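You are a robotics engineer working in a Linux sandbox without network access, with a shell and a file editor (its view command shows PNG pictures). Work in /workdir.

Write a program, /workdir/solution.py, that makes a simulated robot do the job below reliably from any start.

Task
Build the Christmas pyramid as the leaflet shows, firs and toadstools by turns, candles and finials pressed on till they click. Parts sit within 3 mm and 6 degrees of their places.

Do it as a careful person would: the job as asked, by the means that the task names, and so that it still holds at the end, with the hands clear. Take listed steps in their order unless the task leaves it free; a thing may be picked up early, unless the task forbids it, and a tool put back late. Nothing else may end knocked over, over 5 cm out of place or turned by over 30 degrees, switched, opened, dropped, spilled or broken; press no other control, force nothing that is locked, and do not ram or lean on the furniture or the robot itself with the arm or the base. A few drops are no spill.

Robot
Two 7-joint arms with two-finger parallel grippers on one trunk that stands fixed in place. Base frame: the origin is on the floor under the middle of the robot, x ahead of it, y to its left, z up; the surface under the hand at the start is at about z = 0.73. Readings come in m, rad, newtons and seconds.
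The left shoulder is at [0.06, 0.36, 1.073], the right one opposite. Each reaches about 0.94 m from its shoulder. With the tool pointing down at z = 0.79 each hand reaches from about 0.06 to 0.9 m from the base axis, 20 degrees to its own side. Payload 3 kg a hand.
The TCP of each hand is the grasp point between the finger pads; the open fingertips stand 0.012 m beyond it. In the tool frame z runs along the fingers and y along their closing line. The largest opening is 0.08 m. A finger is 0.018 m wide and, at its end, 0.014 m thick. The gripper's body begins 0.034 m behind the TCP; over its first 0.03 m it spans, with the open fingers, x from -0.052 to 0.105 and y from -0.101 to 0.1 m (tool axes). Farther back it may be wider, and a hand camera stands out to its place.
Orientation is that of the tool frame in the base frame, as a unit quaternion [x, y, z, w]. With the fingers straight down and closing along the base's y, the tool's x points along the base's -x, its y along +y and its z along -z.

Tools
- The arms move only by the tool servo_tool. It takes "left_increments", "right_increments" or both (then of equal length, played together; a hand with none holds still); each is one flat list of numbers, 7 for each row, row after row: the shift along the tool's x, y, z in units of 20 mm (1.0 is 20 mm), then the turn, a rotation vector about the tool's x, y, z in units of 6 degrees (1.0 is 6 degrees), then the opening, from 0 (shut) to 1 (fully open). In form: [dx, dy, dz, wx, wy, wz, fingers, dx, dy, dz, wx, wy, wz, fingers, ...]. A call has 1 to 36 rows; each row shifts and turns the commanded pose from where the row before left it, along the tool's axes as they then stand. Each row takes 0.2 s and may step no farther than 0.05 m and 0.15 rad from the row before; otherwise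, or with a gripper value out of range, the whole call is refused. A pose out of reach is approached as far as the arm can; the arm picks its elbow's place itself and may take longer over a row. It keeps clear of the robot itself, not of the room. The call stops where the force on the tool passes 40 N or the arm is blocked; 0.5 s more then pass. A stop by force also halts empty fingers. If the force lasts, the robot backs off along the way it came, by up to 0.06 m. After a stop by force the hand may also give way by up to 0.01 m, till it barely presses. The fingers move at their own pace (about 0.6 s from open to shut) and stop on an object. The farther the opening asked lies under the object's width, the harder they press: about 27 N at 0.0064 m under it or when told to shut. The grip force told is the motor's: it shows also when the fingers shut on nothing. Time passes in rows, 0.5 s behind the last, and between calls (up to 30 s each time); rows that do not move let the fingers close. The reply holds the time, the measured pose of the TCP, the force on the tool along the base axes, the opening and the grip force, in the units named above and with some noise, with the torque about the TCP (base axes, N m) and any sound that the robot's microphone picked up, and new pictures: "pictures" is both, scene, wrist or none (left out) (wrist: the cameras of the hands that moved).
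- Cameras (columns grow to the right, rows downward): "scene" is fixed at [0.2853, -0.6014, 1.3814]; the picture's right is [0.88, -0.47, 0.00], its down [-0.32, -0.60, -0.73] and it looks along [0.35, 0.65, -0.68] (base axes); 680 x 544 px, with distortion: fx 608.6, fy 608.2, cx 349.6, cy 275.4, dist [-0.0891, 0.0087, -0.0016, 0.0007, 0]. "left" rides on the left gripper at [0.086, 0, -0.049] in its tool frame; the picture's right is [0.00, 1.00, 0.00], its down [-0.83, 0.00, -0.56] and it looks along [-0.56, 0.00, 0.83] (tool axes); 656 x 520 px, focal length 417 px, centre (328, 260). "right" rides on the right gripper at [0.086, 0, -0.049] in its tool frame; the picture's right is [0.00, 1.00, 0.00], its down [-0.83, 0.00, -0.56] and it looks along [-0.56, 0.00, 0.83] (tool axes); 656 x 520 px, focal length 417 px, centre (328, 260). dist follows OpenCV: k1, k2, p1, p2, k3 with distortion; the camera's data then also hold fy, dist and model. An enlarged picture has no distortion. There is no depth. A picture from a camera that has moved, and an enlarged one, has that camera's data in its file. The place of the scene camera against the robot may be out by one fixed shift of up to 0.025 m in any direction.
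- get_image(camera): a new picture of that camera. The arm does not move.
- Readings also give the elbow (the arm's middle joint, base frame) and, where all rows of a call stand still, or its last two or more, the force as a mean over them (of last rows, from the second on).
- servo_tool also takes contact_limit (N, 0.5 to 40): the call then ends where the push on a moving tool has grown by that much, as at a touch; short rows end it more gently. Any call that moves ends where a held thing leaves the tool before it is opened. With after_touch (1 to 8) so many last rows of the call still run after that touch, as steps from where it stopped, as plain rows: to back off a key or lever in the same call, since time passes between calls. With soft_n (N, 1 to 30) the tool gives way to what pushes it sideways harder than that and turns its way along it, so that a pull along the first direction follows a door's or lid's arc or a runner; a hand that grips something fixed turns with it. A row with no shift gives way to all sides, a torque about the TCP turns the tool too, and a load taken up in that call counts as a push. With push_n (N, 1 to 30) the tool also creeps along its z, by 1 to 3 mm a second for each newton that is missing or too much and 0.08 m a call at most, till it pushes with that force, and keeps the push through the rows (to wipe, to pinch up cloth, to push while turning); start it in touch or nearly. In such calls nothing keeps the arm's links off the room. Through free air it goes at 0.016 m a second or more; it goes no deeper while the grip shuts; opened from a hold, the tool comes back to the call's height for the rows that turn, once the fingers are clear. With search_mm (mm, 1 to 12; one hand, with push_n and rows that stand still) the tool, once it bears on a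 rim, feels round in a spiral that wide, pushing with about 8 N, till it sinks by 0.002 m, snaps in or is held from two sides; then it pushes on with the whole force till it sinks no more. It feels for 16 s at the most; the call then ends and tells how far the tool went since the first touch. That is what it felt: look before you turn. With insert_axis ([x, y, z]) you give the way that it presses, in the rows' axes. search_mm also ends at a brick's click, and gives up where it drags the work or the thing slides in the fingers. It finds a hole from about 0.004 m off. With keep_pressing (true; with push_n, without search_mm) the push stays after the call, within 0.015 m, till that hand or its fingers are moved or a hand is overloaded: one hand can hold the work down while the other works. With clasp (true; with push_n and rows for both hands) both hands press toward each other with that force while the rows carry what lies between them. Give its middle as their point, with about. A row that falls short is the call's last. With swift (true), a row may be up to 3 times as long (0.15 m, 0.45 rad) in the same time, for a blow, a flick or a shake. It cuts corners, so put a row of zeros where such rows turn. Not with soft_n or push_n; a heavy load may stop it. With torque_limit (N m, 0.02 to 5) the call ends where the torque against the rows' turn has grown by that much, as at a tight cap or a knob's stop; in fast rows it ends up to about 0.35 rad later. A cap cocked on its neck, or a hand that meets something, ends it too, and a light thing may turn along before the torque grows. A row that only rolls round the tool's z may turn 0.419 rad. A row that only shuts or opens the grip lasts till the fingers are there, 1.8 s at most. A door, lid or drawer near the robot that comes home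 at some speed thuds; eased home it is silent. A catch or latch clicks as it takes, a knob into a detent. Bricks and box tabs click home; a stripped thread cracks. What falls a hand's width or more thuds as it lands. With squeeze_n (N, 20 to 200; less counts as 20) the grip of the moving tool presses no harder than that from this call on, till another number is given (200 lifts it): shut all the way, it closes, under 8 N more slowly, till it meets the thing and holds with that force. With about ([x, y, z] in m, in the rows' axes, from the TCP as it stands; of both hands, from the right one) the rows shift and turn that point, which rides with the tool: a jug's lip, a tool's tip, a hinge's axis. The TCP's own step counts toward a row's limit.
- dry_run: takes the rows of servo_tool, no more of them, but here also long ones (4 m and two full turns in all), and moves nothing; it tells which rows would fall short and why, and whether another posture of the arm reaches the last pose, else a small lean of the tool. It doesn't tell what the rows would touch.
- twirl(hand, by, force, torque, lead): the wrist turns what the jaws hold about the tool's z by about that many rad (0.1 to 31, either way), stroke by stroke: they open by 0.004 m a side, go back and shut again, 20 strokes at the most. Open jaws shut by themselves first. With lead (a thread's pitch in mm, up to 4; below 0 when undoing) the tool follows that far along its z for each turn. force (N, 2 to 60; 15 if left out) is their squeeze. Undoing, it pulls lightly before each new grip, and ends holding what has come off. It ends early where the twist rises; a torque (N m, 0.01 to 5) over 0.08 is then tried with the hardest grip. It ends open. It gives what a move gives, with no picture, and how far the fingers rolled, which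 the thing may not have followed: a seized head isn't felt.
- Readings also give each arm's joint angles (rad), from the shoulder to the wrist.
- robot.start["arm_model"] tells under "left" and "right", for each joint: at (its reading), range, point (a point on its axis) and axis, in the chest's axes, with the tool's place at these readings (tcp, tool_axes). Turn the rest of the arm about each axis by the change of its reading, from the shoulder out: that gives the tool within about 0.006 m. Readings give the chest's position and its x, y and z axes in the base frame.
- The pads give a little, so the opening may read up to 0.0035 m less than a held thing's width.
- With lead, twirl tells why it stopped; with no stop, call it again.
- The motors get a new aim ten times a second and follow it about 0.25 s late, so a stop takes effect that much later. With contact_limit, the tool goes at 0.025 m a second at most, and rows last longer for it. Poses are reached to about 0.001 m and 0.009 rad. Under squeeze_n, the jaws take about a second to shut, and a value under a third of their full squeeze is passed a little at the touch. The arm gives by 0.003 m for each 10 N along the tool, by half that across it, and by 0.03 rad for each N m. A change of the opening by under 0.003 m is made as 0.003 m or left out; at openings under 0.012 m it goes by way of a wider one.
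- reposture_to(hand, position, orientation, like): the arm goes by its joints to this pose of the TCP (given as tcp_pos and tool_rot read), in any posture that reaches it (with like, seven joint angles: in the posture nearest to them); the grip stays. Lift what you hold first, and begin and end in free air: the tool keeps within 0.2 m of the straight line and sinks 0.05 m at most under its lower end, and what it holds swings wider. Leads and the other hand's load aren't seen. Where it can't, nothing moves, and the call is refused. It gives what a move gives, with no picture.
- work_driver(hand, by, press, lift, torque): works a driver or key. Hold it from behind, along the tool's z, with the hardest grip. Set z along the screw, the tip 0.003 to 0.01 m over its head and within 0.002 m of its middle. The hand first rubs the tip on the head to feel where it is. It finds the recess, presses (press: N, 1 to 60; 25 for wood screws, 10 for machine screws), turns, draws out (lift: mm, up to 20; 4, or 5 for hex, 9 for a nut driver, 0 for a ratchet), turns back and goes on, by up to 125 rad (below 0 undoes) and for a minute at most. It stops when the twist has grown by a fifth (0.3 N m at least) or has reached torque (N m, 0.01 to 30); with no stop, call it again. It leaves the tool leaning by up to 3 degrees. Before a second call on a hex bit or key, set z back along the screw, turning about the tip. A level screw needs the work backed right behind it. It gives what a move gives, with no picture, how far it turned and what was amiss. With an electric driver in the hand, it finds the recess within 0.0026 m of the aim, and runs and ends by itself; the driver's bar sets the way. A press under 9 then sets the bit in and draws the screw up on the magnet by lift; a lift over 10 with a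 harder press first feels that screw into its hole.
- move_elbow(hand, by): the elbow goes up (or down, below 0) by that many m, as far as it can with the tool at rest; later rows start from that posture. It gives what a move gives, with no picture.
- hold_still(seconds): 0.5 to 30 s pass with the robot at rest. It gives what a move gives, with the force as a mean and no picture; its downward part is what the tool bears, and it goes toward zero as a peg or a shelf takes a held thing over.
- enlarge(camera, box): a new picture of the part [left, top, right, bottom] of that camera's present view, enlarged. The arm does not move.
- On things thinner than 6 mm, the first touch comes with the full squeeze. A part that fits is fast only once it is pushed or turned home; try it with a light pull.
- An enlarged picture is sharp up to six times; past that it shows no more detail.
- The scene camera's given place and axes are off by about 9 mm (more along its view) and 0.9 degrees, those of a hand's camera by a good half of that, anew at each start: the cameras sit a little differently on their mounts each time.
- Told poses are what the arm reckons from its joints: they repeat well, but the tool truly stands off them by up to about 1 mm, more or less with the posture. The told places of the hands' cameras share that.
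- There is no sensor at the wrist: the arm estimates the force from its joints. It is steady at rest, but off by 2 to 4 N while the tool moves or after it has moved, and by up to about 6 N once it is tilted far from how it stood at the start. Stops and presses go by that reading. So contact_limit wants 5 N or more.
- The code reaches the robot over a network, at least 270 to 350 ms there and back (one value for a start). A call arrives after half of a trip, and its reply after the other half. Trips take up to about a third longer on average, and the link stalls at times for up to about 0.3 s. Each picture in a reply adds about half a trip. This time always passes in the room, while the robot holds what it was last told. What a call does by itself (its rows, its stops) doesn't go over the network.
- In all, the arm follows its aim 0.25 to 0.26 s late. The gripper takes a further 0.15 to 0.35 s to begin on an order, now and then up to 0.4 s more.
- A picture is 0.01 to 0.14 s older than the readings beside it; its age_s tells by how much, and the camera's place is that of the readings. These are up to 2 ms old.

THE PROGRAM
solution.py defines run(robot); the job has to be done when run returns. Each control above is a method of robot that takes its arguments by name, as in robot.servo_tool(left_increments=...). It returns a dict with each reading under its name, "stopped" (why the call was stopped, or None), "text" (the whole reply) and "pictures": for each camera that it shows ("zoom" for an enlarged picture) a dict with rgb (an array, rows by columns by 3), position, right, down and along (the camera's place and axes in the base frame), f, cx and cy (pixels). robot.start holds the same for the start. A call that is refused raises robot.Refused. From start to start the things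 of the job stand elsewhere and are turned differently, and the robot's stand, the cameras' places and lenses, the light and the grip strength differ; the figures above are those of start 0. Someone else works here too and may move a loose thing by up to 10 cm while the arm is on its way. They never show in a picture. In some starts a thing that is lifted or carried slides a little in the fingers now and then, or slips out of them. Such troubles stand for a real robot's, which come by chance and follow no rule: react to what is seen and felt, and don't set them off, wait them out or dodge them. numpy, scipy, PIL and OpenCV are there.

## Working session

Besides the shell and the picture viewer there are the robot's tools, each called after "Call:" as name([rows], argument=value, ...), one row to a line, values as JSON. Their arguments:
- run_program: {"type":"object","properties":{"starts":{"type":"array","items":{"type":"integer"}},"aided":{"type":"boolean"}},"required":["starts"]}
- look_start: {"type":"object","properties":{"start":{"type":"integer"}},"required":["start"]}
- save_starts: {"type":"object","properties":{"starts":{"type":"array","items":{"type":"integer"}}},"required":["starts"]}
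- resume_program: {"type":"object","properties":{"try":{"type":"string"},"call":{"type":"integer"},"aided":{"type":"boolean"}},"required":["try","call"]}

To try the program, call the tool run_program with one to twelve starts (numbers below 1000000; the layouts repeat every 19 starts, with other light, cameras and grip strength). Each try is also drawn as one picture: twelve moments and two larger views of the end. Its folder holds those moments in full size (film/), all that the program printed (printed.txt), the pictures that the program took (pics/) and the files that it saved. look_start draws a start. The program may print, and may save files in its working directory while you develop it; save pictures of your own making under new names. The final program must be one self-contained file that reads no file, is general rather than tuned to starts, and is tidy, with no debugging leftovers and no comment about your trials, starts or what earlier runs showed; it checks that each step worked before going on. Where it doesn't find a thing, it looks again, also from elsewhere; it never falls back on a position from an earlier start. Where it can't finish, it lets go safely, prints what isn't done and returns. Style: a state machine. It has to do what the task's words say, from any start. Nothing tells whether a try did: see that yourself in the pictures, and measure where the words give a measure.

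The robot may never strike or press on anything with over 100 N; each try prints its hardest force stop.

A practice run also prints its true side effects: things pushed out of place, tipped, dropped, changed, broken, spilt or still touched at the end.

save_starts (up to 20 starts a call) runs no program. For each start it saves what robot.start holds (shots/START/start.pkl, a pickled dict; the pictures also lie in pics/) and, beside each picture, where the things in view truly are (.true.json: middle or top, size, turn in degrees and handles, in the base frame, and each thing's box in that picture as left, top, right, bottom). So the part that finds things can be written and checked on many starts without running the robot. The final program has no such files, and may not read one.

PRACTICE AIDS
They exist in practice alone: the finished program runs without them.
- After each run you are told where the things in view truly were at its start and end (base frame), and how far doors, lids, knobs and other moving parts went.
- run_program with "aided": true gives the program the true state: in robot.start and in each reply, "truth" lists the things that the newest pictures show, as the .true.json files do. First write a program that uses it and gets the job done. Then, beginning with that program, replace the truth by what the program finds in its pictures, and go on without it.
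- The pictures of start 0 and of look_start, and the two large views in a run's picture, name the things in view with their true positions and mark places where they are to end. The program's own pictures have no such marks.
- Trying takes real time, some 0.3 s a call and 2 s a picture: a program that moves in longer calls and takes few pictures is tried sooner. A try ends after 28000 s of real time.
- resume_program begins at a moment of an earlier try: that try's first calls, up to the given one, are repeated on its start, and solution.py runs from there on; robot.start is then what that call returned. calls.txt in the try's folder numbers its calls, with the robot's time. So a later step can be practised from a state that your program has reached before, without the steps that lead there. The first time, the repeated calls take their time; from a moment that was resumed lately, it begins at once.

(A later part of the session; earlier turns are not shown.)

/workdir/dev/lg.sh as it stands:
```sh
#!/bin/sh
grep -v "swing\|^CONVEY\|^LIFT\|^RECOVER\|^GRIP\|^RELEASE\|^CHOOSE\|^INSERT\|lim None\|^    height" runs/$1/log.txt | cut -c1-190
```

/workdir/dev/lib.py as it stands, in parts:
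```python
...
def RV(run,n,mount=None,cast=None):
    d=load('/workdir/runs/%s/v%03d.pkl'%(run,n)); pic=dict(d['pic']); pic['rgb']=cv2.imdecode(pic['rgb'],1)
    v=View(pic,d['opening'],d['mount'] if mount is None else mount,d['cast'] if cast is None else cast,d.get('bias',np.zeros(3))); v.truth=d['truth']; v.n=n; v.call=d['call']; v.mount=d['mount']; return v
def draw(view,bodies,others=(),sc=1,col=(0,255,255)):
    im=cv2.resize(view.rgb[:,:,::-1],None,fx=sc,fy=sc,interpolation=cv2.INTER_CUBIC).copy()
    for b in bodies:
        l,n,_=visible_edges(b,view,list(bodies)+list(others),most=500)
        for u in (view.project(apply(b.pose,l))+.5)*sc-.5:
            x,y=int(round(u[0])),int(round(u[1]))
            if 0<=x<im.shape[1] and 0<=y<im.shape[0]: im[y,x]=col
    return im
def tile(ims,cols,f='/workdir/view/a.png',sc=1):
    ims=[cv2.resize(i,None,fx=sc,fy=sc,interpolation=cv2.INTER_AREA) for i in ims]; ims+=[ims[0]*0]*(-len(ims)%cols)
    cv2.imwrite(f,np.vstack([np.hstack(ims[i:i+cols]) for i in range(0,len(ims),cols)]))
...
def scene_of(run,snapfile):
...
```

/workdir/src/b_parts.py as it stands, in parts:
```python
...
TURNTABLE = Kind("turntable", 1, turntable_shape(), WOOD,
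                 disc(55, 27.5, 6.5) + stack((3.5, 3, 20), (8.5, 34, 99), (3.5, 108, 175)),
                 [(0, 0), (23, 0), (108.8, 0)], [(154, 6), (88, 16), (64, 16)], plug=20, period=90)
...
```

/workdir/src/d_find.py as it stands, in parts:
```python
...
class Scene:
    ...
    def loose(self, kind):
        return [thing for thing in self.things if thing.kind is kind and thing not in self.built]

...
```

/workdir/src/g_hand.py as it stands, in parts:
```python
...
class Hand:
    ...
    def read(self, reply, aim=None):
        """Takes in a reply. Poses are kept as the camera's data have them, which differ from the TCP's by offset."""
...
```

Call:
run_program(starts=[38,40,42,43,44,47], aided=true)

```text
start 38: the program ran to its end; ended at 581 s after 243 calls; force stops 0; side effects: none; picture: runs/016_start38/film.png
truly, at the start (base frame, m): pyramid foot middle [0.605, 0.054, 0.752], turned 105.0 degrees; pyramid turntable middle [0.72, 0.29, 0.829], turned -90.0 degrees; little fir middle [0.626, 0.451, 0.758], turned 28.0 degrees; toadstool middle [0.62, 0.285, 0.761], turned -90.0 degrees; little fir middle [0.62, 0.335, 0.768], turned -90.0 degrees; toadstool middle [0.62, 0.235, 0.761], turned -90.0 degrees; cross beam middle [0.535, 0.275, 0.754], turned -80.0 degrees; turned pillar middle [0.61, -0.115, 0.814], turned -90.0 degrees; turned pillar middle [0.545, -0.115, 0.814], turned -90.0 degrees; vane wheel middle [0.703, -0.225, 0.774], turned -90.0 degrees; red finial middle [0.53, -0.206, 0.749], turned 11.0 degrees; red finial middle [0.557, -0.348, 0.739], turned 114.0 degrees; pyramid candle middle [0.591, -0.17, 0.775], turned -90.0 degrees; pyramid candle middle [0.591, -0.214, 0.775], turned -90.0 degrees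; pyramid candle middle [0.591, -0.258, 0.775], turned -90.0 degrees; pyramid candle middle [0.591, -0.302, 0.775], turned -90.0 degrees
truly, at the end (base frame, m): pyramid foot middle [0.589, 0.03, 0.752], turned 170.0 degrees; pyramid turntable middle [0.589, 0.03, 0.843], turned -62.0 degrees; little fir middle [0.579, -0.003, 0.81], turned 162.0 degrees; toadstool middle [0.556, 0.041, 0.803], turned 44.0 degrees; little fir middle [0.6, 0.064, 0.81], turned -76.0 degrees; toadstool middle [0.622, 0.02, 0.803], turned -165.0 degrees; cross beam middle [0.589, 0.031, 0.884], turned -10.0 degrees; turned pillar middle [0.66, 0.018, 0.829], turned -60.0 degrees; turned pillar middle [0.518, 0.042, 0.829], turned -90.0 degrees; vane wheel middle [0.703, -0.225, 0.774], turned -90.0 degrees; red finial middle [0.518, 0.042, 0.902], turned 171.0 degrees; red finial middle [0.557, -0.348, 0.739], turned 114.0 degrees; pyramid candle middle [0.651, 0.075, 0.791], turned -90.0 degrees; pyramid candle middle [0.545, 0.093, 0.791], turned -44.0 degrees; pyramid candle middle [0.633, -0.032, 0.791], turned -16.0 degrees; pyramid candle middle [0.527, -0.014, 0.791], turned -62.0 degrees
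choose: no way is free to move the finial
review: the left arm finds no free route
choose: no way is free to move the finial
review: the left arm finds no free route
choose: no way is free to move the finial
review: the left arm finds no free route
choose: no way is free to move the finial
review: the left arm finds no free route
choose: no way is free to move the finial
review: the left arm finds no free route
choose: no way is free to move the finial
review: the left arm finds no free route
choose: no way is free to move the finial
review: the left arm finds no free route
Not done: 1 finial, 1 vane wheel
sim 581 real 737 cpu 107 calls 243 views 92 troubles 14

start 40: the program ran to its end; ended at 963 s after 412 calls; force stops 0; side effects: none; picture: runs/016_start40/film.png
truly, at the start (base frame, m): pyramid foot middle [0.778, 0.012, 0.752], turned -16.0 degrees; pyramid turntable middle [0.793, 0.246, 0.829], turned -1.0 degrees; little fir middle [0.705, 0.442, 0.739], turned -2.0 degrees; toadstool middle [0.67, 0.235, 0.761], turned -90.0 degrees; little fir middle [0.67, 0.285, 0.768], turned -90.0 degrees; toadstool middle [0.629, 0.124, 0.743], turned -2.0 degrees; cross beam middle [0.605, 0.26, 0.754], turned -90.0 degrees; turned pillar middle [0.682, -0.172, 0.814], turned -89.0 degrees; turned pillar middle [0.617, -0.173, 0.814], turned -89.0 degrees; vane wheel middle [0.777, -0.281, 0.774], turned -89.0 degrees; red finial middle [0.615, -0.25, 0.751], turned -89.0 degrees; red finial middle [0.61, -0.371, 0.749], turned -45.0 degrees; pyramid candle middle [0.664, -0.228, 0.775], turned -89.0 degrees; pyramid candle middle [0.664, -0.272, 0.775], turned -89.0 degrees; pyramid candle middle [0.665, -0.316, 0.775], turned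 -89.0 degrees; pyramid candle middle [0.666, -0.36, 0.775], turned -89.0 degrees
truly, at the end (base frame, m): pyramid foot middle [0.637, -0.032, 0.752], turned -14.0 degrees; pyramid turntable middle [0.637, -0.032, 0.843], turned 61.0 degrees; little fir middle [0.646, -0.065, 0.81], turned -169.0 degrees; toadstool middle [0.603, -0.041, 0.804], turned 92.0 degrees; little fir middle [0.627, 0.001, 0.81], turned -44.0 degrees; toadstool middle [0.67, -0.023, 0.803], turned -79.0 degrees; cross beam middle [0.637, -0.032, 0.884], turned -14.0 degrees; turned pillar middle [0.707, -0.049, 0.829], turned -91.0 degrees; turned pillar middle [0.567, -0.014, 0.829], turned -89.0 degrees; vane wheel middle [0.637, -0.032, 0.94], turned -75.0 degrees; red finial middle [0.567, -0.014, 0.902], turned -14.0 degrees; red finial middle [0.707, -0.049, 0.902], turned -55.0 degrees; pyramid candle middle [0.702, 0.007, 0.791], turned -74.0 degrees; pyramid candle middle [0.597, 0.034, 0.791], turned -45.0 degrees; pyramid candle middle [0.676, -0.097, 0.791], turned -74.0 degrees; pyramid candle middle [0.571, -0.071, 0.791], turned -45.0 degrees
lift: the foot has left the fingers
aim: as the fir sits in the fingers, the hand cannot bring it home
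approach: the fir lies 15 mm and 6 degrees off
aim: the pyramid does not show as expected
review: the left arm finds no free route
aim: the pyramid does not show as expected
review: the left arm finds no free route
aim: the pyramid does not show as expected
check: the toadstool does not show where it was put
choose: no way is free to move the fir
choose: no way is free to move the fir
Not found: fir
Not done: 1 fir
sim 963 real 1150 cpu 178 calls 412 views 157 troubles 2

start 42: the program ran to its end; ended at 663 s after 264 calls; force stops 0; side effects: none; picture: runs/016_start42/film.png
truly, at the start (base frame, m): pyramid foot middle [0.8, 0.151, 0.752], turned 13.0 degrees; pyramid turntable middle [0.867, 0.369, 0.829], turned -166.0 degrees; little fir middle [0.83, 0.56, 0.758], turned -6.0 degrees; toadstool middle [0.739, 0.394, 0.761], turned 71.0 degrees; little fir middle [0.749, 0.448, 0.768], turned 144.0 degrees; toadstool middle [0.761, 0.327, 0.761], turned -90.0 degrees; cross beam middle [0.695, 0.401, 0.754], turned -90.0 degrees; turned pillar middle [0.76, -0.015, 0.814], turned -90.0 degrees; turned pillar middle [0.695, -0.015, 0.814], turned -90.0 degrees; vane wheel middle [0.853, -0.125, 0.774], turned -90.0 degrees; red finial middle [0.703, -0.112, 0.749], turned 33.0 degrees; red finial middle [0.694, -0.199, 0.749], turned 99.0 degrees; pyramid candle middle [0.741, -0.07, 0.775], turned -90.0 degrees; pyramid candle middle [0.741, -0.114, 0.775], turned -90.0 degrees; pyramid candle middle [0.741, -0.158, 0.775], turned -90.0 degrees; pyramid candle middle [0.741, -0.202, 0.775], turned -90.0 degrees
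truly, at the end (base frame, m): pyramid foot middle [0.74, 0.14, 0.752], turned -9.0 degrees; pyramid turntable middle [0.74, 0.139, 0.843], turned -110.0 degrees; little fir middle [0.708, 0.125, 0.81], turned 20.0 degrees; toadstool middle [0.725, 0.171, 0.804], turned 56.0 degrees; little fir middle [0.771, 0.154, 0.81], turned 159.0 degrees; toadstool middle [0.755, 0.108, 0.803], turned 28.0 degrees; cross beam middle [0.74, 0.14, 0.884], turned -9.0 degrees; turned pillar middle [0.669, 0.152, 0.828], turned -93.0 degrees; turned pillar middle [0.811, 0.128, 0.828], turned -61.0 degrees; vane wheel middle [0.74, 0.139, 0.94], turned -75.0 degrees; red finial middle [0.669, 0.152, 0.902], turned 151.0 degrees; red finial middle [0.811, 0.128, 0.902], turned -111.0 degrees; pyramid candle middle [0.695, 0.202, 0.791], turned -104.0 degrees; pyramid candle middle [0.802, 0.185, 0.791], turned -152.0 degrees; pyramid candle middle [0.784, 0.078, 0.791], turned -120.0 degrees; pyramid candle middle [0.678, 0.095, 0.791], turned -61.0 degrees
lift: the foot has left the fingers
The pyramid is built.
sim 663 real 828 cpu 107 calls 264 views 95 troubles 0

start 43: the program ran to its end; ended at 735 s after 277 calls; force stops 0; side effects: none; picture: runs/016_start43/film.png
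truly, at the start (base frame, m): pyramid foot middle [0.755, 0.106, 0.752], turned 12.0 degrees; pyramid turntable middle [0.858, 0.346, 0.829], turned -89.0 degrees; little fir middle [0.72, 0.526, 0.758], turned 111.0 degrees; toadstool middle [0.75, 0.365, 0.761], turned 70.0 degrees; little fir middle [0.834, 0.478, 0.768], turned 2.0 degrees; toadstool middle [0.759, 0.289, 0.761], turned -89.0 degrees; cross beam middle [0.692, 0.362, 0.754], turned -89.0 degrees; turned pillar middle [0.71, -0.065, 0.814], turned -90.0 degrees; turned pillar middle [0.645, -0.065, 0.814], turned -90.0 degrees; vane wheel middle [0.803, -0.175, 0.774], turned -90.0 degrees; red finial middle [0.572, -0.072, 0.739], turned -75.0 degrees; red finial middle [0.648, -0.301, 0.739], turned -109.0 degrees; pyramid candle middle [0.691, -0.12, 0.775], turned -90.0 degrees; pyramid candle middle [0.691, -0.164, 0.775], turned -90.0 degrees; pyramid candle middle [0.691, -0.208, 0.775], turned -90.0 degrees; pyramid candle middle [0.691, -0.252, 0.775], turned -90.0 degrees
truly, at the end (base frame, m): pyramid foot middle [0.689, 0.092, 0.752], turned -9.0 degrees; pyramid turntable middle [0.689, 0.091, 0.843], turned -45.0 degrees; little fir middle [0.654, 0.092, 0.81], turned 169.0 degrees; toadstool middle [0.689, 0.057, 0.803], turned -111.0 degrees; little fir middle [0.723, 0.091, 0.81], turned -163.0 degrees; toadstool middle [0.689, 0.126, 0.804], turned -74.0 degrees; cross beam middle [0.689, 0.092, 0.884], turned -9.0 degrees; turned pillar middle [0.618, 0.103, 0.829], turned -76.0 degrees; turned pillar middle [0.76, 0.08, 0.829], turned -4.0 degrees; vane wheel middle [0.689, 0.091, 0.94], turned -75.0 degrees; red finial middle [0.617, 0.103, 0.902], turned -143.0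 degrees; red finial middle [0.76, 0.08, 0.902], turned 31.0 degrees; pyramid candle middle [0.644, 0.154, 0.791], turned -105.0 degrees; pyramid candle middle [0.751, 0.136, 0.791], turned -150.0 degrees; pyramid candle middle [0.627, 0.047, 0.791], turned -150.0 degrees; pyramid candle middle [0.733, 0.03, 0.791], turned -15.0 degrees
grip: the fingers met something 3 mm over the grasp
grip: the fingers met something 6 mm over the grasp
grip: the fingers met something 5 mm over the grasp
The pyramid is built.
sim 735 real 911 cpu 125 calls 277 views 101 troubles 0

start 44: the program ran to its end; ended at 387 s after 155 calls; force stops 0; side effects: none; picture: runs/016_start44/film.png
truly, at the start (base frame, m): pyramid foot middle [0.759, 0.187, 0.752], turned -87.0 degrees; pyramid turntable middle [0.824, 0.395, 0.829], turned 84.0 degrees; little fir middle [0.706, 0.609, 0.758], turned 11.0 degrees; toadstool middle [0.737, 0.436, 0.761], turned -91.0 degrees; little fir middle [0.737, 0.486, 0.768], turned -91.0 degrees; toadstool middle [0.736, 0.386, 0.761], turned -91.0 degrees; cross beam middle [0.672, 0.462, 0.754], turned -91.0 degrees; turned pillar middle [0.71, 0.035, 0.814], turned -90.0 degrees; turned pillar middle [0.645, 0.035, 0.814], turned -90.0 degrees; vane wheel middle [0.803, -0.075, 0.774], turned -90.0 degrees; red finial middle [0.628, -0.007, 0.749], turned -39.0 degrees; red finial middle [0.641, -0.19, 0.739], turned 96.0 degrees; pyramid candle middle [0.691, -0.02, 0.775], turned -90.0 degrees; pyramid candle middle [0.691, -0.064, 0.775], turned -90.0 degrees; pyramid candle middle [0.691, -0.108, 0.775], turned -90.0 degrees; pyramid candle middle [0.691, -0.152, 0.775], turned -90.0 degrees
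truly, at the end (base frame, m): pyramid foot middle [0.69, 0.19, 0.752], turned -10.0 degrees; pyramid turntable middle [0.903, 0.426, 0.819], turned 73.0 degrees; little fir middle [0.706, 0.609, 0.758], turned 11.0 degrees; toadstool middle [0.737, 0.436, 0.761], turned -91.0 degrees; little fir middle [0.737, 0.486, 0.768], turned -91.0 degrees; toadstool middle [0.736, 0.386, 0.761], turned -91.0 degrees; cross beam middle [0.672, 0.462, 0.754], turned -91.0 degrees; turned pillar middle [0.71, 0.035, 0.814], turned -90.0 degrees; turned pillar middle [0.645, 0.035, 0.814], turned -90.0 degrees; vane wheel middle [0.803, -0.075, 0.774], turned -90.0 degrees; red finial middle [0.628, -0.007, 0.749], turned -39.0 degrees; red finial middle [0.641, -0.19, 0.739], turned 96.0 degrees; pyramid candle middle [0.691, -0.02, 0.775], turned -90.0 degrees; pyramid candle middle [0.691, -0.064, 0.775], turned -90.0 degrees; pyramid candle middle [0.691, -0.108, 0.775], turned -90.0 degrees; pyramid candle middle [0.691, -0.152, 0.775], turned -90.0 degrees
approach: the turntable lies 118 mm and 29 degrees off
approach: the turntable is not where it was
approach: the turntable is not where it was
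approach: the turntable is not where it was
approach: the turntable is not where it was
approach: the turntable is not where it was
approach: the turntable is not where it was
approach: the turntable is not where it was
approach: the turntable is not where it was
approach: the turntable is not where it was
approach: the turntable is not where it was
approach: the turntable is not where it was
approach: the turntable is not where it was
approach: the turntable is not where it was
Not done: 1 turntable, 2 fir, 2 toadstool, 2 pillar, 4 candle, 1 beam, 2 finial, 1 vane wheel
sim 387 real 516 cpu 150 calls 155 views 78 troubles 14

start 47: the program ran to its end; ended at 659 s after 268 calls; force stops 0; side effects: none; picture: runs/016_start47/film.png
truly, at the start (base frame, m): pyramid foot middle [0.717, 0.103, 0.752], turned -88.0 degrees; pyramid turntable middle [0.767, 0.374, 0.829], turned -90.0 degrees; little fir middle [0.648, 0.501, 0.758], turned -122.0 degrees; toadstool middle [0.67, 0.335, 0.761], turned -90.0 degrees; little fir middle [0.67, 0.385, 0.768], turned -90.0 degrees; toadstool middle [0.619, 0.197, 0.743], turned 11.0 degrees; cross beam middle [0.605, 0.36, 0.754], turned -90.0 degrees; turned pillar middle [0.659, -0.057, 0.814], turned -87.0 degrees; turned pillar middle [0.594, -0.06, 0.814], turned -87.0 degrees; vane wheel middle [0.759, -0.161, 0.774], turned -87.0 degrees; red finial middle [0.599, -0.16, 0.749], turned 119.0 degrees; red finial middle [0.58, -0.335, 0.739], turned -120.0 degrees; pyramid candle middle [0.643, -0.113, 0.775], turned -87.0 degrees; pyramid candle middle [0.646, -0.157, 0.775], turned -87.0 degrees; pyramid candle middle [0.649, -0.2, 0.775], turned -87.0 degrees; pyramid candle middle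 [0.651, -0.244, 0.775], turned -87.0 degrees
truly, at the end (base frame, m): pyramid foot middle [0.729, 0.09, 0.752], turned -10.0 degrees; pyramid turntable middle [0.729, 0.09, 0.843], turned -77.0 degrees; little fir middle [0.758, 0.072, 0.81], turned 89.0 degrees; toadstool middle [0.71, 0.061, 0.803], turned 72.0 degrees; little fir middle [0.7, 0.108, 0.81], turned -15.0 degrees; toadstool middle [0.748, 0.119, 0.804], turned 41.0 degrees; cross beam middle [0.729, 0.091, 0.884], turned 170.0 degrees; turned pillar middle [0.658, 0.103, 0.828], turned -89.0 degrees; turned pillar middle [0.801, 0.078, 0.828], turned -72.0 degrees; vane wheel middle [0.729, 0.089, 0.94], turned -57.0 degrees; red finial middle [0.658, 0.103, 0.902], turned 153.0 degrees; pyramid candle middle [0.685, 0.153, 0.791], turned -85.0 degrees; pyramid candle middle [0.792, 0.134, 0.791], turned -115.0 degrees; pyramid candle middle [0.773, 0.028, 0.791], turned -70.0 degrees; pyramid candle middle [0.667, 0.046, 0.791], turned -70.0 degrees
lift: the beam has left the fingers
The pyramid is built.
sim 658 real 831 cpu 111 calls 268 views 96 troubles 0
```

```bash
cd /workdir && sh dev/lg.sh 016_start44 | sed -n 20,75p
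```

```text
   cpu 55.5
  plan foot left cost 0.2 twist 0 spot tilts 0/0 low at [ 0.  0. 38.] open 28
APPROACH t=43 call 22 view 22
    confirm foot v[23] score 0.67 moved [ 0.  -1.4  0.3] 
   foot err [-0.3 -0.9  0.3] tilt 0/0 z0 0
   #26 servo l rows 11 lim 8 -> z 38.4 F [-0.2, -0.5, 0.1] open 28.2  
AIM t=88 call 29 view 23
    refit v24 q 0.81 [ 0.1 -0.1  0.3] [0.  0.1 0.2] err [0.1 0.5 0.8] tilt 0/0 z0 49
   #31 servo l rows 17 lim 8 -> z 38.3 F [-2.0, 0.6, -0.5] open 16.0  
CHECK t=98 call 33 view 25
    refit v25 q 0.88 [-0.6  0.7 -0.5] [-0.   0.1 -0.3] err [0.3 0.8 0.5] tilt 0/0 z0 0
   foot err [0.3 0.8 0. ] tilt 0/0 z0 0
  plan turntable left cost 0.1 twist 0 slot tilts 0/0 low at [  0.   0. 157.] open 18
APPROACH t=98 call 33 view 25
    confirm turntable v[26] score 0.06 moved [ 0.2 -0.7  1.3] 
  TROUBLE the turntable lies 118 mm and 29 degrees off
REVIEW t=105 call 36 view 26
    confirm turntable v[27, 28, 29] score 0.78 moved [-0.8  0.   0.2] 
    confirm beam v[27, 28, 29] score 0.93 moved [-0.3 -0.2  0.8] 
    confirm toadstool v[27, 28, 29] score 0.95 moved [0.5 1.1 1.6] 
    confirm toadstool v[27, 28, 29] score 0.95 moved [ 0.5 -0.6  1.8] 
    confirm fir v[27, 28, 29] score 0.84 moved [ 0.5 -0.   0.9] 
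    forgot [] missing []
  plan turntable left cost 0.9 twist 0 slot tilts 31/60 low at [ -2.6   0.  155.5] open 18
APPROACH t=116 call 43 view 29
    confirm turntable v[30] score 0.00 moved [0.3 0.3 1. ] 
  TROUBLE the turntable is not where it was
REVIEW t=122 call 45 view 30
    confirm beam v[31, 32, 33] score 0.93 moved [0.  0.  0.9] 
    confirm toadstool v[31, 32, 33] score 0.93 moved [ 0.2 -0.1  1.7] 
    confirm toadstool v[31, 32, 33] score 0.94 moved [ 0.1 -0.1  1.5] 
    confirm fir v[31, 32, 33] score 0.85 moved [ 0.3 -0.1  0.8] 
    forgot [] missing []
     turntable 0.77 [860.1 426.8 741.1] axis [ 4.9 -0.1  8.7] err [ 0.6  0.3 -0.2] tilt 29/29 z0 -22
   cpu 4.6
  plan turntable left cost 0.9 twist 0 slot tilts 31/60 low at [ -2.6   0.  155.5] open 18
APPROACH t=133 call 52 view 33
    confirm turntable v[34] score 0.00 moved [-0.4 -0.1  1.4] 
  TROUBLE the turntable is not where it was
REVIEW t=143 call 54 view 34
    confirm beam v[35, 36, 37] score 0.94 moved [0.2 0.  1. ] 
    confirm toadstool v[35, 36, 37] score 0.95 moved [-0.2  0.3  1.7] 
    confirm toadstool v[35, 36, 37] score 0.95 moved [-0.1  0.3  1.5] 
    confirm fir v[35, 36, 37] score 0.86 moved [-0.4  0.1  1. ] 
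    forgot [] missing []
     turntable 0.78 [859.9 426.4 741.3] axis [ 4.9 -0.1  8.7] err [ 0.3 -0.1 -0. ] tilt 29/29 z0 -22
   cpu 4.4
  plan turntable left cost 0.9 twist 0 slot tilts 31/60 low at [ -2.6   0.  155.5] open 18
APPROACH t=155 call 61 view 37
    confirm turntable v[38] score 0.00 moved [-0.3  0.3  1.2] 
  TROUBLE the turntable is not where it was
REVIEW t=164 call 63 view 38
    confirm beam v[39, 40, 41] score 0.94 moved [-0.1  0.1  0.9] 
    confirm toadstool v[39, 40, 41] score 0.95 moved [ 0.3 -0.1  1.6] 
    confirm toadstool v[39, 40, 41] score 0.95 moved [ 0.3 -0.2  1.5] 
    confirm fir v[39, 40, 41] score 0.81 moved [0.2 0.  0.6] 
```

```bash
cd /workdir && sh dev/lg.sh 016_start40 | grep -v "confirm.*v\[.*,\|lag" | sed -n 20,175p
```

```text
     finial 0.93 [ 615.2 -249.5  740. ] axis [ 0.  0. 10.] err [0.2 0.5 0.5] tilt 0/0 z0 10
   cpu 54.4
  plan foot left cost 0.2 twist 0 spot tilts 15/15 low at [ 0.7 -0.4 38.9] open 28
APPROACH t=42 call 22 view 22
    confirm foot v[23] score 0.64 moved [ 0.2 -1.6 -0.2] 
   foot err [ 0.  -0.4 -0.2] tilt 0/0 z0 0
   #26 servo l rows 12 lim 8 -> z 38.3 F [1.0, -0.8, 2.2] open 27.8  
  TROUBLE the foot has left the fingers
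REVIEW t=85 call 28 view 23
    forgot [] missing []
     foot 0.76 [777.3  12.2 730. ] axis [ 0.  0. 10.] err [-0.7  0.2  0. ] tilt 0/0 z0 0
   cpu 3.1
  plan foot left cost 0.2 twist 0 spot tilts 15/15 low at [ 0.7 -0.2 38.9] open 28
APPROACH t=94 call 35 view 26
    confirm foot v[27] score 0.77 moved [ 0.6 -0.2 -0.1] 
   foot err [-0.1  0.  -0.1] tilt 0/0 z0 0
   #38 servo l rows 12 lim 8 -> z 38.8 F [-0.4, 0.1, 0.5] open 27.8  
AIM t=110 call 41 view 27
    refit v28 q 0.55 [ 1.1 -0.4  0.6] [ 0.1 -0.1  1.1] err [-1.2  1.  -0.1] tilt 0/0 z0 48
   #43 servo l rows 17 lim 8 -> z 40.7 F [2.1, -1.5, -1.5] open 15.8  
CHECK t=120 call 45 view 29
    refit v29 q 0.89 [-1.5  0.   0.3] [0.9 0.2 3.4] err [0.1 0.6 0.1] tilt 0/0 z0 0
   foot err [0.1 0.6 0. ] tilt 0/0 z0 0
  plan turntable left cost 0.1 twist 0 slot tilts 0/0 low at [  0.   0. 157.] open 18
APPROACH t=120 call 45 view 29
    confirm turntable v[30] score 0.82 moved [ 0.5  0.4 -0.4] 
   turntable err [ 0.5  0.2 -0.4] tilt 0/0 z0 10
   #49 servo l rows 13 lim 8 -> z 166.1 F [-0.2, 0.3, 0.6] open 17.7  
AIM t=136 call 52 view 30
    refit v31 q 0.79 [-0.1 -0.1  0. ] [ 0.1  0.1 -0.1] err [ 0.1  1.  -0.6] tilt 0/0 z0 81
    sight v31 True q 0.83 [-0.5  0.6  0.5] err [-0.3  1.1  0.5] tilt 0/0 z0 0
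   #54 servo l rows 7 lim 8 -> z 205.0 F [1.2, 1.0, 0.0] open 6.0  
    refit v32 q 0.81 [ 0.1 -0.  -0.1] [-0. -0. -0.] err [ 0.7  0.4 -0.7] tilt 0/0 z0 49
    sight v32 True q 0.83 [ 0.1 -0.3 -0.3] err [-0.2  0.9  0.2] tilt 0/0 z0 0
   #55 servo l rows 11 lim 8 -> z 180.0 F [0.7, -0.6, 0.7] open 6.0  
CHECK t=147 call 57 view 33
    sight v33 True q 0.86 [-0.3 -0.2  0.1] err [-0.5  0.7  0.3] tilt 0/0 z0 0
    refit v33 q 0.77 [-0.1 -0.3  0.7] [-0.1  0.   0.1] err [-0.5  0.5 -0.5] tilt 0/0 z0 24
   turntable err [-0.5  0.5 -0.5] tilt 0/0 z0 24
   off slot [-0.  -0.1 -0.7]
  plan fir left cost 1.2 twist 0 slot tilts 30/30 low at [-1.5  0.  23.6] open 37
APPROACH t=147 call 57 view 33
    confirm fir v[34] score 0.98 moved [-1.2 -1.1  0.4] 
   fir err [-1.2 -0.6  0.4] tilt 0/0 z0 10
   #61 servo l rows 15 lim 8 -> z 33.3 F [-1.4, -0.3, 0.5] open 37.0  
AIM t=166 call 64 view 34
    refit v35 q 0.84 [ 0.2 -0.1  0.5] [-0.1 -1.3  0.1] err [-1.6  0.5  0.1] tilt 1/0 z0 119
    sight v35 True q 0.89 [-1.1 -0.5  0.4] err [-1.7  0.3  0.7] tilt 0/0 z0 0 tt lean [-0.7  0. ] yaw 74
   #66 servo l rows 12 lim 8 -> z 86.2 F [-0.9, -0.3, 0.9] open 22.3  
    refit v36 q 0.85 [-0.1  0.   0.1] [ 0.  -0.9 -0. ] err [-1.5 -0.  -0.3] tilt 1/1 z0 62
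    sight v36 True q 0.87 [-0.1 -0.2 -0.2] err [-1.7  0.1  0.5] tilt 0/0 z0 0 tt lean [-0.1  0.1] yaw 74
   #67 servo l rows 7 lim 8 -> z 74.9 F [0.0, -0.5, 2.3] open 22.3  
CHECK t=178 call 69 view 37
    sight v37 True q 0.86 [-0.2  0.3 -0.1] err [-1.9  0.4  0.4] tilt 0/0 z0 0 tt lean [5.4 2.3] yaw 74
    refit v37 q 0.97 [2.  0.3 0.2] [ 0.1 -1.4 -0.3] err [-2.4 -0.1 -0.9] tilt 1/2 z0 50
   fir err [-2.4 -0.1 -0.9] tilt 1/2 z0 50
   off slot [-0.5 -0.2 -1. ]
  plan toadstool left cost 0.8 twist 0 slot tilts 30/30 low at [-4.5  0.  29.6] open 39
APPROACH t=178 call 69 view 37
    confirm toadstool v[38] score 0.95 moved [-1.5  0.4  0.4] 
   toadstool err [-1.4  0.1  0.9] tilt 0/0 z0 10
   #72 servo l rows 11 lim 8 -> z 40.5 F [0.9, -1.1, 1.2] open 38.4  
AIM t=193 call 75 view 38
    refit v39 q 0.85 [0.5 0.  0.1] [ 0.1 -0.3 -0.1] err [0.3 0.1 0.3] tilt 0/0 z0 102
    sight v39 True q 0.86 [ 1.9 -0.2 -0.4] err [-0.1  0.1 -0.1] tilt 0/0 z0 0 tt lean [6.5 2.1] yaw 74
   #77 servo l rows 9 lim 8 -> z 92.5 F [0.1, -0.9, 1.3] open 25.8  
    refit v40 q 0.83 [-0.3  0.   0.1] [ 0.  -0.4 -0. ] err [-0.1  0.1 -0.4] tilt 1/0 z0 62
    sight v40 True q 0.87 [-0.2 -0.2 -0. ] err [-0.3 -0.1 -0.1] tilt 0/0 z0 0 tt lean [6.8 2.2] yaw 74
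   #78 servo l rows 7 lim 8 -> z 81.7 F [0.2, -0.5, 0.0] open 25.8  
CHECK t=204 call 80 view 41
    sight v41 True q 0.84 [0.2 0.1 0.1] err [-0.1  0.1  0. ] tilt 0/0 z0 0 tt lean [1.4 5.6] yaw 73
    refit v41 q 0.91 [ 0.5  2.1 -0.4] [-0.5 -0.  -4.3] err [-0.   0.8  0.8] tilt 2/2 z0 50
   toadstool err [-0.   0.8  0.8] tilt 2/2 z0 50
   off slot [-0.3  0.4  0.1]
  plan fir left cost 3.0 twist 0 slot tilts 23/75 up at [-8.4  0.  21.8] open 37
APPROACH t=204 call 80 view 41
    confirm fir v[42] score 0.95 moved [-0.3 -1.3 -0.7] 
   fir err [-0.2 -1.6  0.6] tilt 100/99 z0 -12
   #83 servo l rows 12 lim 8 -> z 18.9 F [-0.2, -1.0, 2.0] open 37.8  
AIM t=223 call 87 view 42
    refit v43 q 0.50 [ 1.9  0.3 -3.4] [-0.1 20.4  0. ] err [-6.6  1.2  3.7] tilt 20/7 z0 122
    sight v43 True q 0.86 [-0.2  1.1 -1.5] err [-0.4  1.1 -1.4] tilt 0/0 z0 0 tt lean [0.1 6.3] yaw 73
   #89 servo l rows 16 lim 8 -> z 78.8 F [0.9, 1.1, 1.1] open 22.1  
    refit v44 q 0.51 [1.  0.1 0.2] [0.3 4.2 0.4] err [-4.7  0.9  6.5] tilt 4/21 z0 51
    sight v44 True q 0.75 [-0.7 -0.3 -0.2] err [-1.   0.8 -1.7] tilt 0/0 z0 0 tt lean [0.1 6.2] yaw 73
   #90 servo l rows 3 lim 8 -> z 78.3 F [0.7, 0.8, 1.6] open 22.1  
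    refit v45 q 0.43 [ 0.8  0.1 -0.2] [-0.2  0.6 -0.1] err [-3.3  1.7  8.2] tilt 1/24 z0 50
    sight v45 True q 0.76 [ 0.  -0.   0.3] err [-1.   0.8 -1.4] tilt 0/0 z0 0 tt lean [-3.9  1.7] yaw 73
   cpu 2.1
   #91 servo l rows 7 lim 8 -> z 78.1 F [1.4, 1.6, 1.9] open 22.1 stopped in row 3 (left hand): the force on the tool changed by as much as w 
   #92 servo l rows 7 lim 15 -> z 77.9 F [0.8, -0.6, 2.0] open 22.1 stopped in row 6 (left hand): the force on the tool changed by as much as w 
AIM t=236 call 93 view 45
    refit v46 q 0.45 [-2.8  0.1  1.1] [-0.7 -1.1 -0.9] err [-4.3  1.2  5.3] tilt 2/27 z0 50
    sight v46 True q 0.85 [-0.1  0.2 -0.1] err [-1.1  1.  -1.5] tilt 0/0 z0 0 tt lean [-5.3 -2.6] yaw 70
   #95 servo l rows 2 lim 8 -> z 78.3 F [1.5, -0.1, 0.9] open 22.1  
    refit v47 q 0.41 [ 1.3  0.1 -0.5] [-0.   0.4  0. ] err [-4.   1.4  6.6] tilt 0/26 z0 50
    sight v47 True q 0.84 [ 0.3 -0.1 -0. ] err [-0.8  1.  -1.6] tilt 0/0 z0 0 tt lean [-5.6 -1.5] yaw 69
   #96 servo l rows 7 lim 8 -> z 78.5 F [1.9, 0.1, 0.9] open 22.1 stopped in row 4 (left hand): the force on the tool changed by as much as w 
   #97 servo l rows 7 lim 15 -> z 77.6 F [1.7, 0.0, 1.8] open 22.1 stopped in row 6 (left hand): the force on the tool changed by as much as w 
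   #98 servo l rows 1 lim FEEL -> z 73.5 F [1.0, -1.8, 9.0] open 22.2  ['the left tool went since the first touch: [-0.0019, 0.0064, -0.0041]']
AIM t=262 call 99 view 47
    refit v48 q 0.45 [ 1.2 -0.3 -0.9] [1.2 0.3 1.2] err [-3.8  1.4  5.2] tilt 2/23 z0 49
    sight v48 True q 0.72 [-4.2 -0.4 -0. ] err [-1.   0.5 -1.6] tilt 0/0 z0 0 tt lean [-2.7  1.9] yaw 63
  TROUBLE as the fir sits in the fingers, the hand cannot bring it home
  plan fir left cost 2.3 twist 0 spot tilts 51/51 up at [-7.1  2.9 16.4] open 22
AIM t=273 call 104 view 48
    refit v49 q 0.45 [-0.2 -0.  -0. ] [ 0.1 -0.1  0. ] err [-1.7 -2.   5.5] tilt 0/22 z0 75
   #106 servo l rows 22 lim 8 -> z 32.7 F [1.3, -0.4, 2.0] open 22.2 stopped in row 21 (left hand): the force on the tool changed by as much as  
CHECK t=283 call 108 view 50
    refit v50 q 0.62 [  1.9   2.  -16.2] [1.2 6.3 2.2] err [-0.2  2.6 13. ] tilt 7/0 z0 10
   fir err [-0.2  2.6 13. ] tilt 7/0 z0 10
  plan fir left cost 1.7 twist 0 slot tilts 24/30 low at [-1.5  0.  23.6] open 37
APPROACH t=283 call 108 view 50
    confirm fir v[51] score 0.19 moved [ 2.5 -3.4 -0.7] 
  TROUBLE the fir lies 15 mm and 6 degrees off
REVIEW t=289 call 111 view 51
    forgot [] missing []
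   cpu 3.0
  plan fir left cost 1.5 twist 0 slot tilts 30/30 low at [-1.5  0.  23.6] open 37
APPROACH t=299 call 118 view 54
    confirm fir v[55] score 0.98 moved [ 1.5 -2.1 -0.4] 
   fir err [ 0.7 -1.4 -0.4] tilt 1/0 z0 10
   #121 servo l rows 15 lim 8 -> z 32.8 F [-0.6, -0.5, -0.1] open 37.4  
AIM t=322 call 125 view 55
    refit v56 q 0.84 [ 0.4 -0.1 -0.5] [ 0.3 -0.3 -0.1] err [1.2 1.4 0. ] tilt 0/0 z0 120
    sight v56 True q 0.84 [0.3 1.9 0.1] err [0.5 1.3 0.1] tilt 0/0 z0 0 tt lean [2.1 5.2] yaw 63
   #127 servo l rows 12 lim 8 -> z 85.5 F [0.8, 0.2, 0.2] open 22.5  
    refit v57 q 0.90 [ 0.3 -0.1 -0.2] [-0.  0.  0.] err [ 0.5  1.2 -0.1] tilt 0/0 z0 63
    sight v57 True q 0.82 [ 0.2 -0.  -0.1] err [ 0.7  1.3 -0. ] tilt 0/0 z0 0 tt lean [1.6 6.4] yaw 62
   #128 servo l rows 7 lim 8 -> z 74.6 F [-0.6, -0.8, 1.8] open 22.5  
CHECK t=334 call 130 view 58
    sight v58 True q 0.72 [-0.3  0.3  0.2] err [0.4 1.6 0.1] tilt 0/0 z0 0 tt lean [-1.8  1.9] yaw 64
    refit v58 q 0.94 [0.2 4.3 0.6] [ 0.7 -0.4 -2.3] err [0.3 2.  0.4] tilt 2/2 z0 51
   fir err [0.3 2.  0.4] tilt 2/2 z0 51
   off slot [-0.   1.6 -0.5]
  plan turntable right cost 1.6 twist 90 spot tilts 1/1 up at [  0.   0. 157.] open 18
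APPROACH t=334 call 130 view 58
    sight v59 True q 0.84 [-0.5 -0.5 -1.4] err [-0.2  1.1 -1.3] tilt 0/0 z0 0 tt lean [-4.   4.7] yaw 62
   turntable err [-0.2  1.4 -1.3] tilt 2/2 z0 22
   #135 servo r rows 13 lim 8 -> z 179.7 F [-0.5, -1.7, 0.4] open 17.5  
TWIST t=352 call 136 view 59
    sight v60 True q 0.65 [-2.1 -1.  -0. ] err [-2.3  0.  -1.3] tilt 0/0 z0 0 tt lean [-4.5  1.2] yaw 153
  plan toadstool left cost 1.5 twist 0 slot tilts 20/60 low at [-5.6  0.  28.5] open 39
APPROACH t=360 call 139 view 60
    confirm toadstool v[61] score 0.94 moved [-0.5 -1.6 -1. ] 
   toadstool err [-1.3 -0.3 -0.5] tilt 81/82 z0 -6
   #143 servo l rows 12 lim 8 -> z 19.1 F [2.4, 0.0, 1.0] open 38.5  
AIM t=380 call 147 view 61
    refit v62 q 0.95 [-0.5 -0.   0.4] [-0.   0.3  0.1] err [-1.3 -0.2  0.7] tilt 0/0 z0 101
    sight v62 True q 0.84 [ 1.  -1.1  2.3] err [-1.2 -0.9  1. ] tilt 0/0 z0 0 tt lean [-6.6 -0.5] yaw 151
   #149 servo l rows 9 lim 8 -> z 93.1 F [0.5, -0.7, -0.6] open 25.6  
    refit v63 q 0.94 [-0.1 -0.  -0. ] [-0.  -0.3  0. ] err [-1.5  0.4  1.3] tilt 0/0 z0 64
    sight v63 False q 0.44 [0.2 0.8 0.7] err [-0.9 -0.1  1.7] tilt 1/0 z0 0 tt lean [-3.5 -0.2] yaw 169
  TROUBLE the pyramid does not show as expected
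REVIEW t=387 call 150 view 63
  TROUBLE the left arm finds no free route
```

```bash
cd /workdir && export OMP_NUM_THREADS=1 OPENBLAS_NUM_THREADS=1; grep -n "TROUBLE the left arm finds no free route" runs/016_start40/log.txt | head -1; awk 'NR>=283' runs/016_start40/log.txt | grep -v "swing\|^CONVEY\|^LIFT\|^RECOVER\|^GRIP\|^RELEASE\|^CHOOSE\|^INSERT\|lim None\|^    height\|lag" | cut -c1-170 | sed -n 1,90p; cat > /tmp/v.py <<'EOF'
exec(open('/workdir/dev/lib.py').read())
ims=[]
sc,S=scene_of('016_start44','s043_approach'); f=sc.loose(TURNTABLE)[0]
for n in (28,30): v=RV('016_start44',n); ims.append(draw(v,[f]))
for n in (42,43,62,63): v=RV('016_start40',n); ims.append(draw(v,[]))
tile(ims,3,sc=.9)
EOF
python3 /tmp/v.py
```

```text
387:  TROUBLE the left arm finds no free route
APPROACH t=283 call 108 view 50
    confirm fir v[51] score 0.19 moved [ 2.5 -3.4 -0.7] 
  TROUBLE the fir lies 15 mm and 6 degrees off
REVIEW t=289 call 111 view 51
    confirm foot v[52, 53, 54] score 0.42 moved [1.  0.1 2.2] 
    confirm toadstool v[52, 53, 54] score 0.62 moved [ 1.3  3.9 -0.5] 
    confirm beam v[52, 53, 54] score 0.97 moved [-0.  -0.4 -0.1] 
    confirm toadstool v[52, 53, 54] score 0.91 moved [-0.2 -0.1  2.9] 
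    confirm fir v[52, 53, 54] score 0.84 moved [-0.4  2.6  2. ] 
    forgot [] missing []
   cpu 3.0
  plan fir left cost 1.5 twist 0 slot tilts 30/30 low at [-1.5  0.  23.6] open 37
APPROACH t=299 call 118 view 54
    confirm fir v[55] score 0.98 moved [ 1.5 -2.1 -0.4] 
   fir err [ 0.7 -1.4 -0.4] tilt 1/0 z0 10
   #121 servo l rows 15 lim 8 -> z 32.8 F [-0.6, -0.5, -0.1] open 37.4  
AIM t=322 call 125 view 55
    refit v56 q 0.84 [ 0.4 -0.1 -0.5] [ 0.3 -0.3 -0.1] err [1.2 1.4 0. ] tilt 0/0 z0 120
    sight v56 True q 0.84 [0.3 1.9 0.1] err [0.5 1.3 0.1] tilt 0/0 z0 0 tt lean [2.1 5.2] yaw 63
   #127 servo l rows 12 lim 8 -> z 85.5 F [0.8, 0.2, 0.2] open 22.5  
    refit v57 q 0.90 [ 0.3 -0.1 -0.2] [-0.  0.  0.] err [ 0.5  1.2 -0.1] tilt 0/0 z0 63
    sight v57 True q 0.82 [ 0.2 -0.  -0.1] err [ 0.7  1.3 -0. ] tilt 0/0 z0 0 tt lean [1.6 6.4] yaw 62
   #128 servo l rows 7 lim 8 -> z 74.6 F [-0.6, -0.8, 1.8] open 22.5  
CHECK t=334 call 130 view 58
    sight v58 True q 0.72 [-0.3  0.3  0.2] err [0.4 1.6 0.1] tilt 0/0 z0 0 tt lean [-1.8  1.9] yaw 64
    refit v58 q 0.94 [0.2 4.3 0.6] [ 0.7 -0.4 -2.3] err [0.3 2.  0.4] tilt 2/2 z0 51
   fir err [0.3 2.  0.4] tilt 2/2 z0 51
   off slot [-0.   1.6 -0.5]
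  plan turntable right cost 1.6 twist 90 spot tilts 1/1 up at [  0.   0. 157.] open 18
APPROACH t=334 call 130 view 58
    sight v59 True q 0.84 [-0.5 -0.5 -1.4] err [-0.2  1.1 -1.3] tilt 0/0 z0 0 tt lean [-4.   4.7] yaw 62
   turntable err [-0.2  1.4 -1.3] tilt 2/2 z0 22
   #135 servo r rows 13 lim 8 -> z 179.7 F [-0.5, -1.7, 0.4] open 17.5  
TWIST t=352 call 136 view 59
    sight v60 True q 0.65 [-2.1 -1.  -0. ] err [-2.3  0.  -1.3] tilt 0/0 z0 0 tt lean [-4.5  1.2] yaw 153
  plan toadstool left cost 1.5 twist 0 slot tilts 20/60 low at [-5.6  0.  28.5] open 39
APPROACH t=360 call 139 view 60
    confirm toadstool v[61] score 0.94 moved [-0.5 -1.6 -1. ] 
   toadstool err [-1.3 -0.3 -0.5] tilt 81/82 z0 -6
   #143 servo l rows 12 lim 8 -> z 19.1 F [2.4, 0.0, 1.0] open 38.5  
AIM t=380 call 147 view 61
    refit v62 q 0.95 [-0.5 -0.   0.4] [-0.   0.3  0.1] err [-1.3 -0.2  0.7] tilt 0/0 z0 101
    sight v62 True q 0.84 [ 1.  -1.1  2.3] err [-1.2 -0.9  1. ] tilt 0/0 z0 0 tt lean [-6.6 -0.5] yaw 151
   #149 servo l rows 9 lim 8 -> z 93.1 F [0.5, -0.7, -0.6] open 25.6  
    refit v63 q 0.94 [-0.1 -0.  -0. ] [-0.  -0.3  0. ] err [-1.5  0.4  1.3] tilt 0/0 z0 64
    sight v63 False q 0.44 [0.2 0.8 0.7] err [-0.9 -0.1  1.7] tilt 1/0 z0 0 tt lean [-3.5 -0.2] yaw 169
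  TROUBLE the pyramid does not show as expected
REVIEW t=387 call 150 view 63
  TROUBLE the left arm finds no free route
  plan toadstool left cost 0.1 twist 0 slot tilts 60/60 low at [-5.  -3.9 28.5] open 26
AIM t=388 call 151 view 63
    refit v64 q 0.94 [-0.1  0.   0.1] [-0.   0.2  0.1] err [-1.1 -0.   0.5] tilt 0/0 z0 104
    sight v64 True q 0.52 [-0.4 -1.4 -0.9] err [-1.3 -1.5  0.8] tilt 0/0 z0 0 tt lean [-6.5 -1. ] yaw 154
   #153 servo l rows 9 lim 8 -> z 92.5 F [0.4, -0.4, 0.6] open 25.6  
    refit v65 q 0.94 [ 0.  0. -0.] [ 0.1 -0.2 -0.1] err [-1.4 -0.   0.7] tilt 0/0 z0 63
    sight v65 False q 0.43 [0.1 1.2 0.1] err [-1.3 -0.4  0.8] tilt 0/0 z0 0 tt lean [7.8 7.8] yaw -143
  TROUBLE the pyramid does not show as expected
REVIEW t=396 call 154 view 65
  TROUBLE the left arm finds no free route
  plan toadstool left cost 0.1 twist 0 slot tilts 60/60 low at [-5.1 -4.  28.5] open 26
AIM t=397 call 155 view 65
    refit v66 q 0.97 [ 0.  -0.1 -0. ] [-0.   0.1  0.1] err [-1.2  0.1  1. ] tilt 0/0 z0 100
    sight v66 False q 0.41 [-0.2  0.2  0.3] err [-1.5 -0.2  1.1] tilt 0/0 z0 0 tt lean [-0.1  0.7] yaw -116
  TROUBLE the pyramid does not show as expected
REVIEW t=401 call 157 view 66
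    confirm foot v[67, 68, 69] score 0.47 moved [ 0.7  1.2 -1.3] 
    confirm turntable v[67, 68, 69] score 0.74 moved [-0.6 -1.1 -0.9] 
    confirm fir v[67, 68, 69] score 0.20 moved [-0.9  1.5  0.8] 
    confirm toadstool v[67, 68, 69] score 0.32 moved [ 1.  -1.1 -2.8] 
    confirm fir v[67, 68, 69] score 0.66 moved [3.3 1.  0.2] 
    confirm beam v[67, 68, 69] score 0.91 moved [ 0.7  1.6 -1.5] 
    confirm pillar v[67, 68, 69] score 0.92 moved [-0.7  1.7 -0.8] potted
    confirm pillar v[67, 68, 69] score 0.84 moved [-0.7  1.6 -0.4] potted
    confirm finial v[67, 68, 69] score 0.71 moved [-0.4 -3.3 -2.9] 
    confirm finial v[67, 68, 69] score 0.95 moved [-1.1  1.7  0.3] 
    forgot [] missing []
   cpu 3.9
  plan toadstool left cost 1.0 twist 0 spot tilts 10/22 up at [-5.1 -3.9 28.5] open 26
   cpu 2.0
AIM t=420 call 166 view 69
    refit v70 q 0.91 [-0.   0.   1.3] [-0. -3.  0.] err [-0.2  1.5 -0.8] tilt 79/79 z0 52
   #168 servo l rows 17 lim 8 -> z 30.3 F [0.3, 0.0, 0.7] open 25.6  
CHECK t=428 call 170 view 71
    refit v71 q 0.37 [ 5.2 -1.3 -1.1] [-1.3 -3.4  0.9] err [ 2.6 -2.8  2.9] tilt 79/82 z0 1
  TROUBLE the toadstool does not show where it was put
REVIEW t=428 call 170 view 71
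    confirm foot v[72, 73, 74] score 0.44 moved [ 0.9 -0.4 -0.2] 
    confirm fir v[72, 73, 74] score 0.92 moved [-2.4 -1.1 -1.2] 
    confirm beam v[72, 73, 74] score 0.98 moved [-0.5 -1.6 -0.2] 
    forgot [] missing []
```

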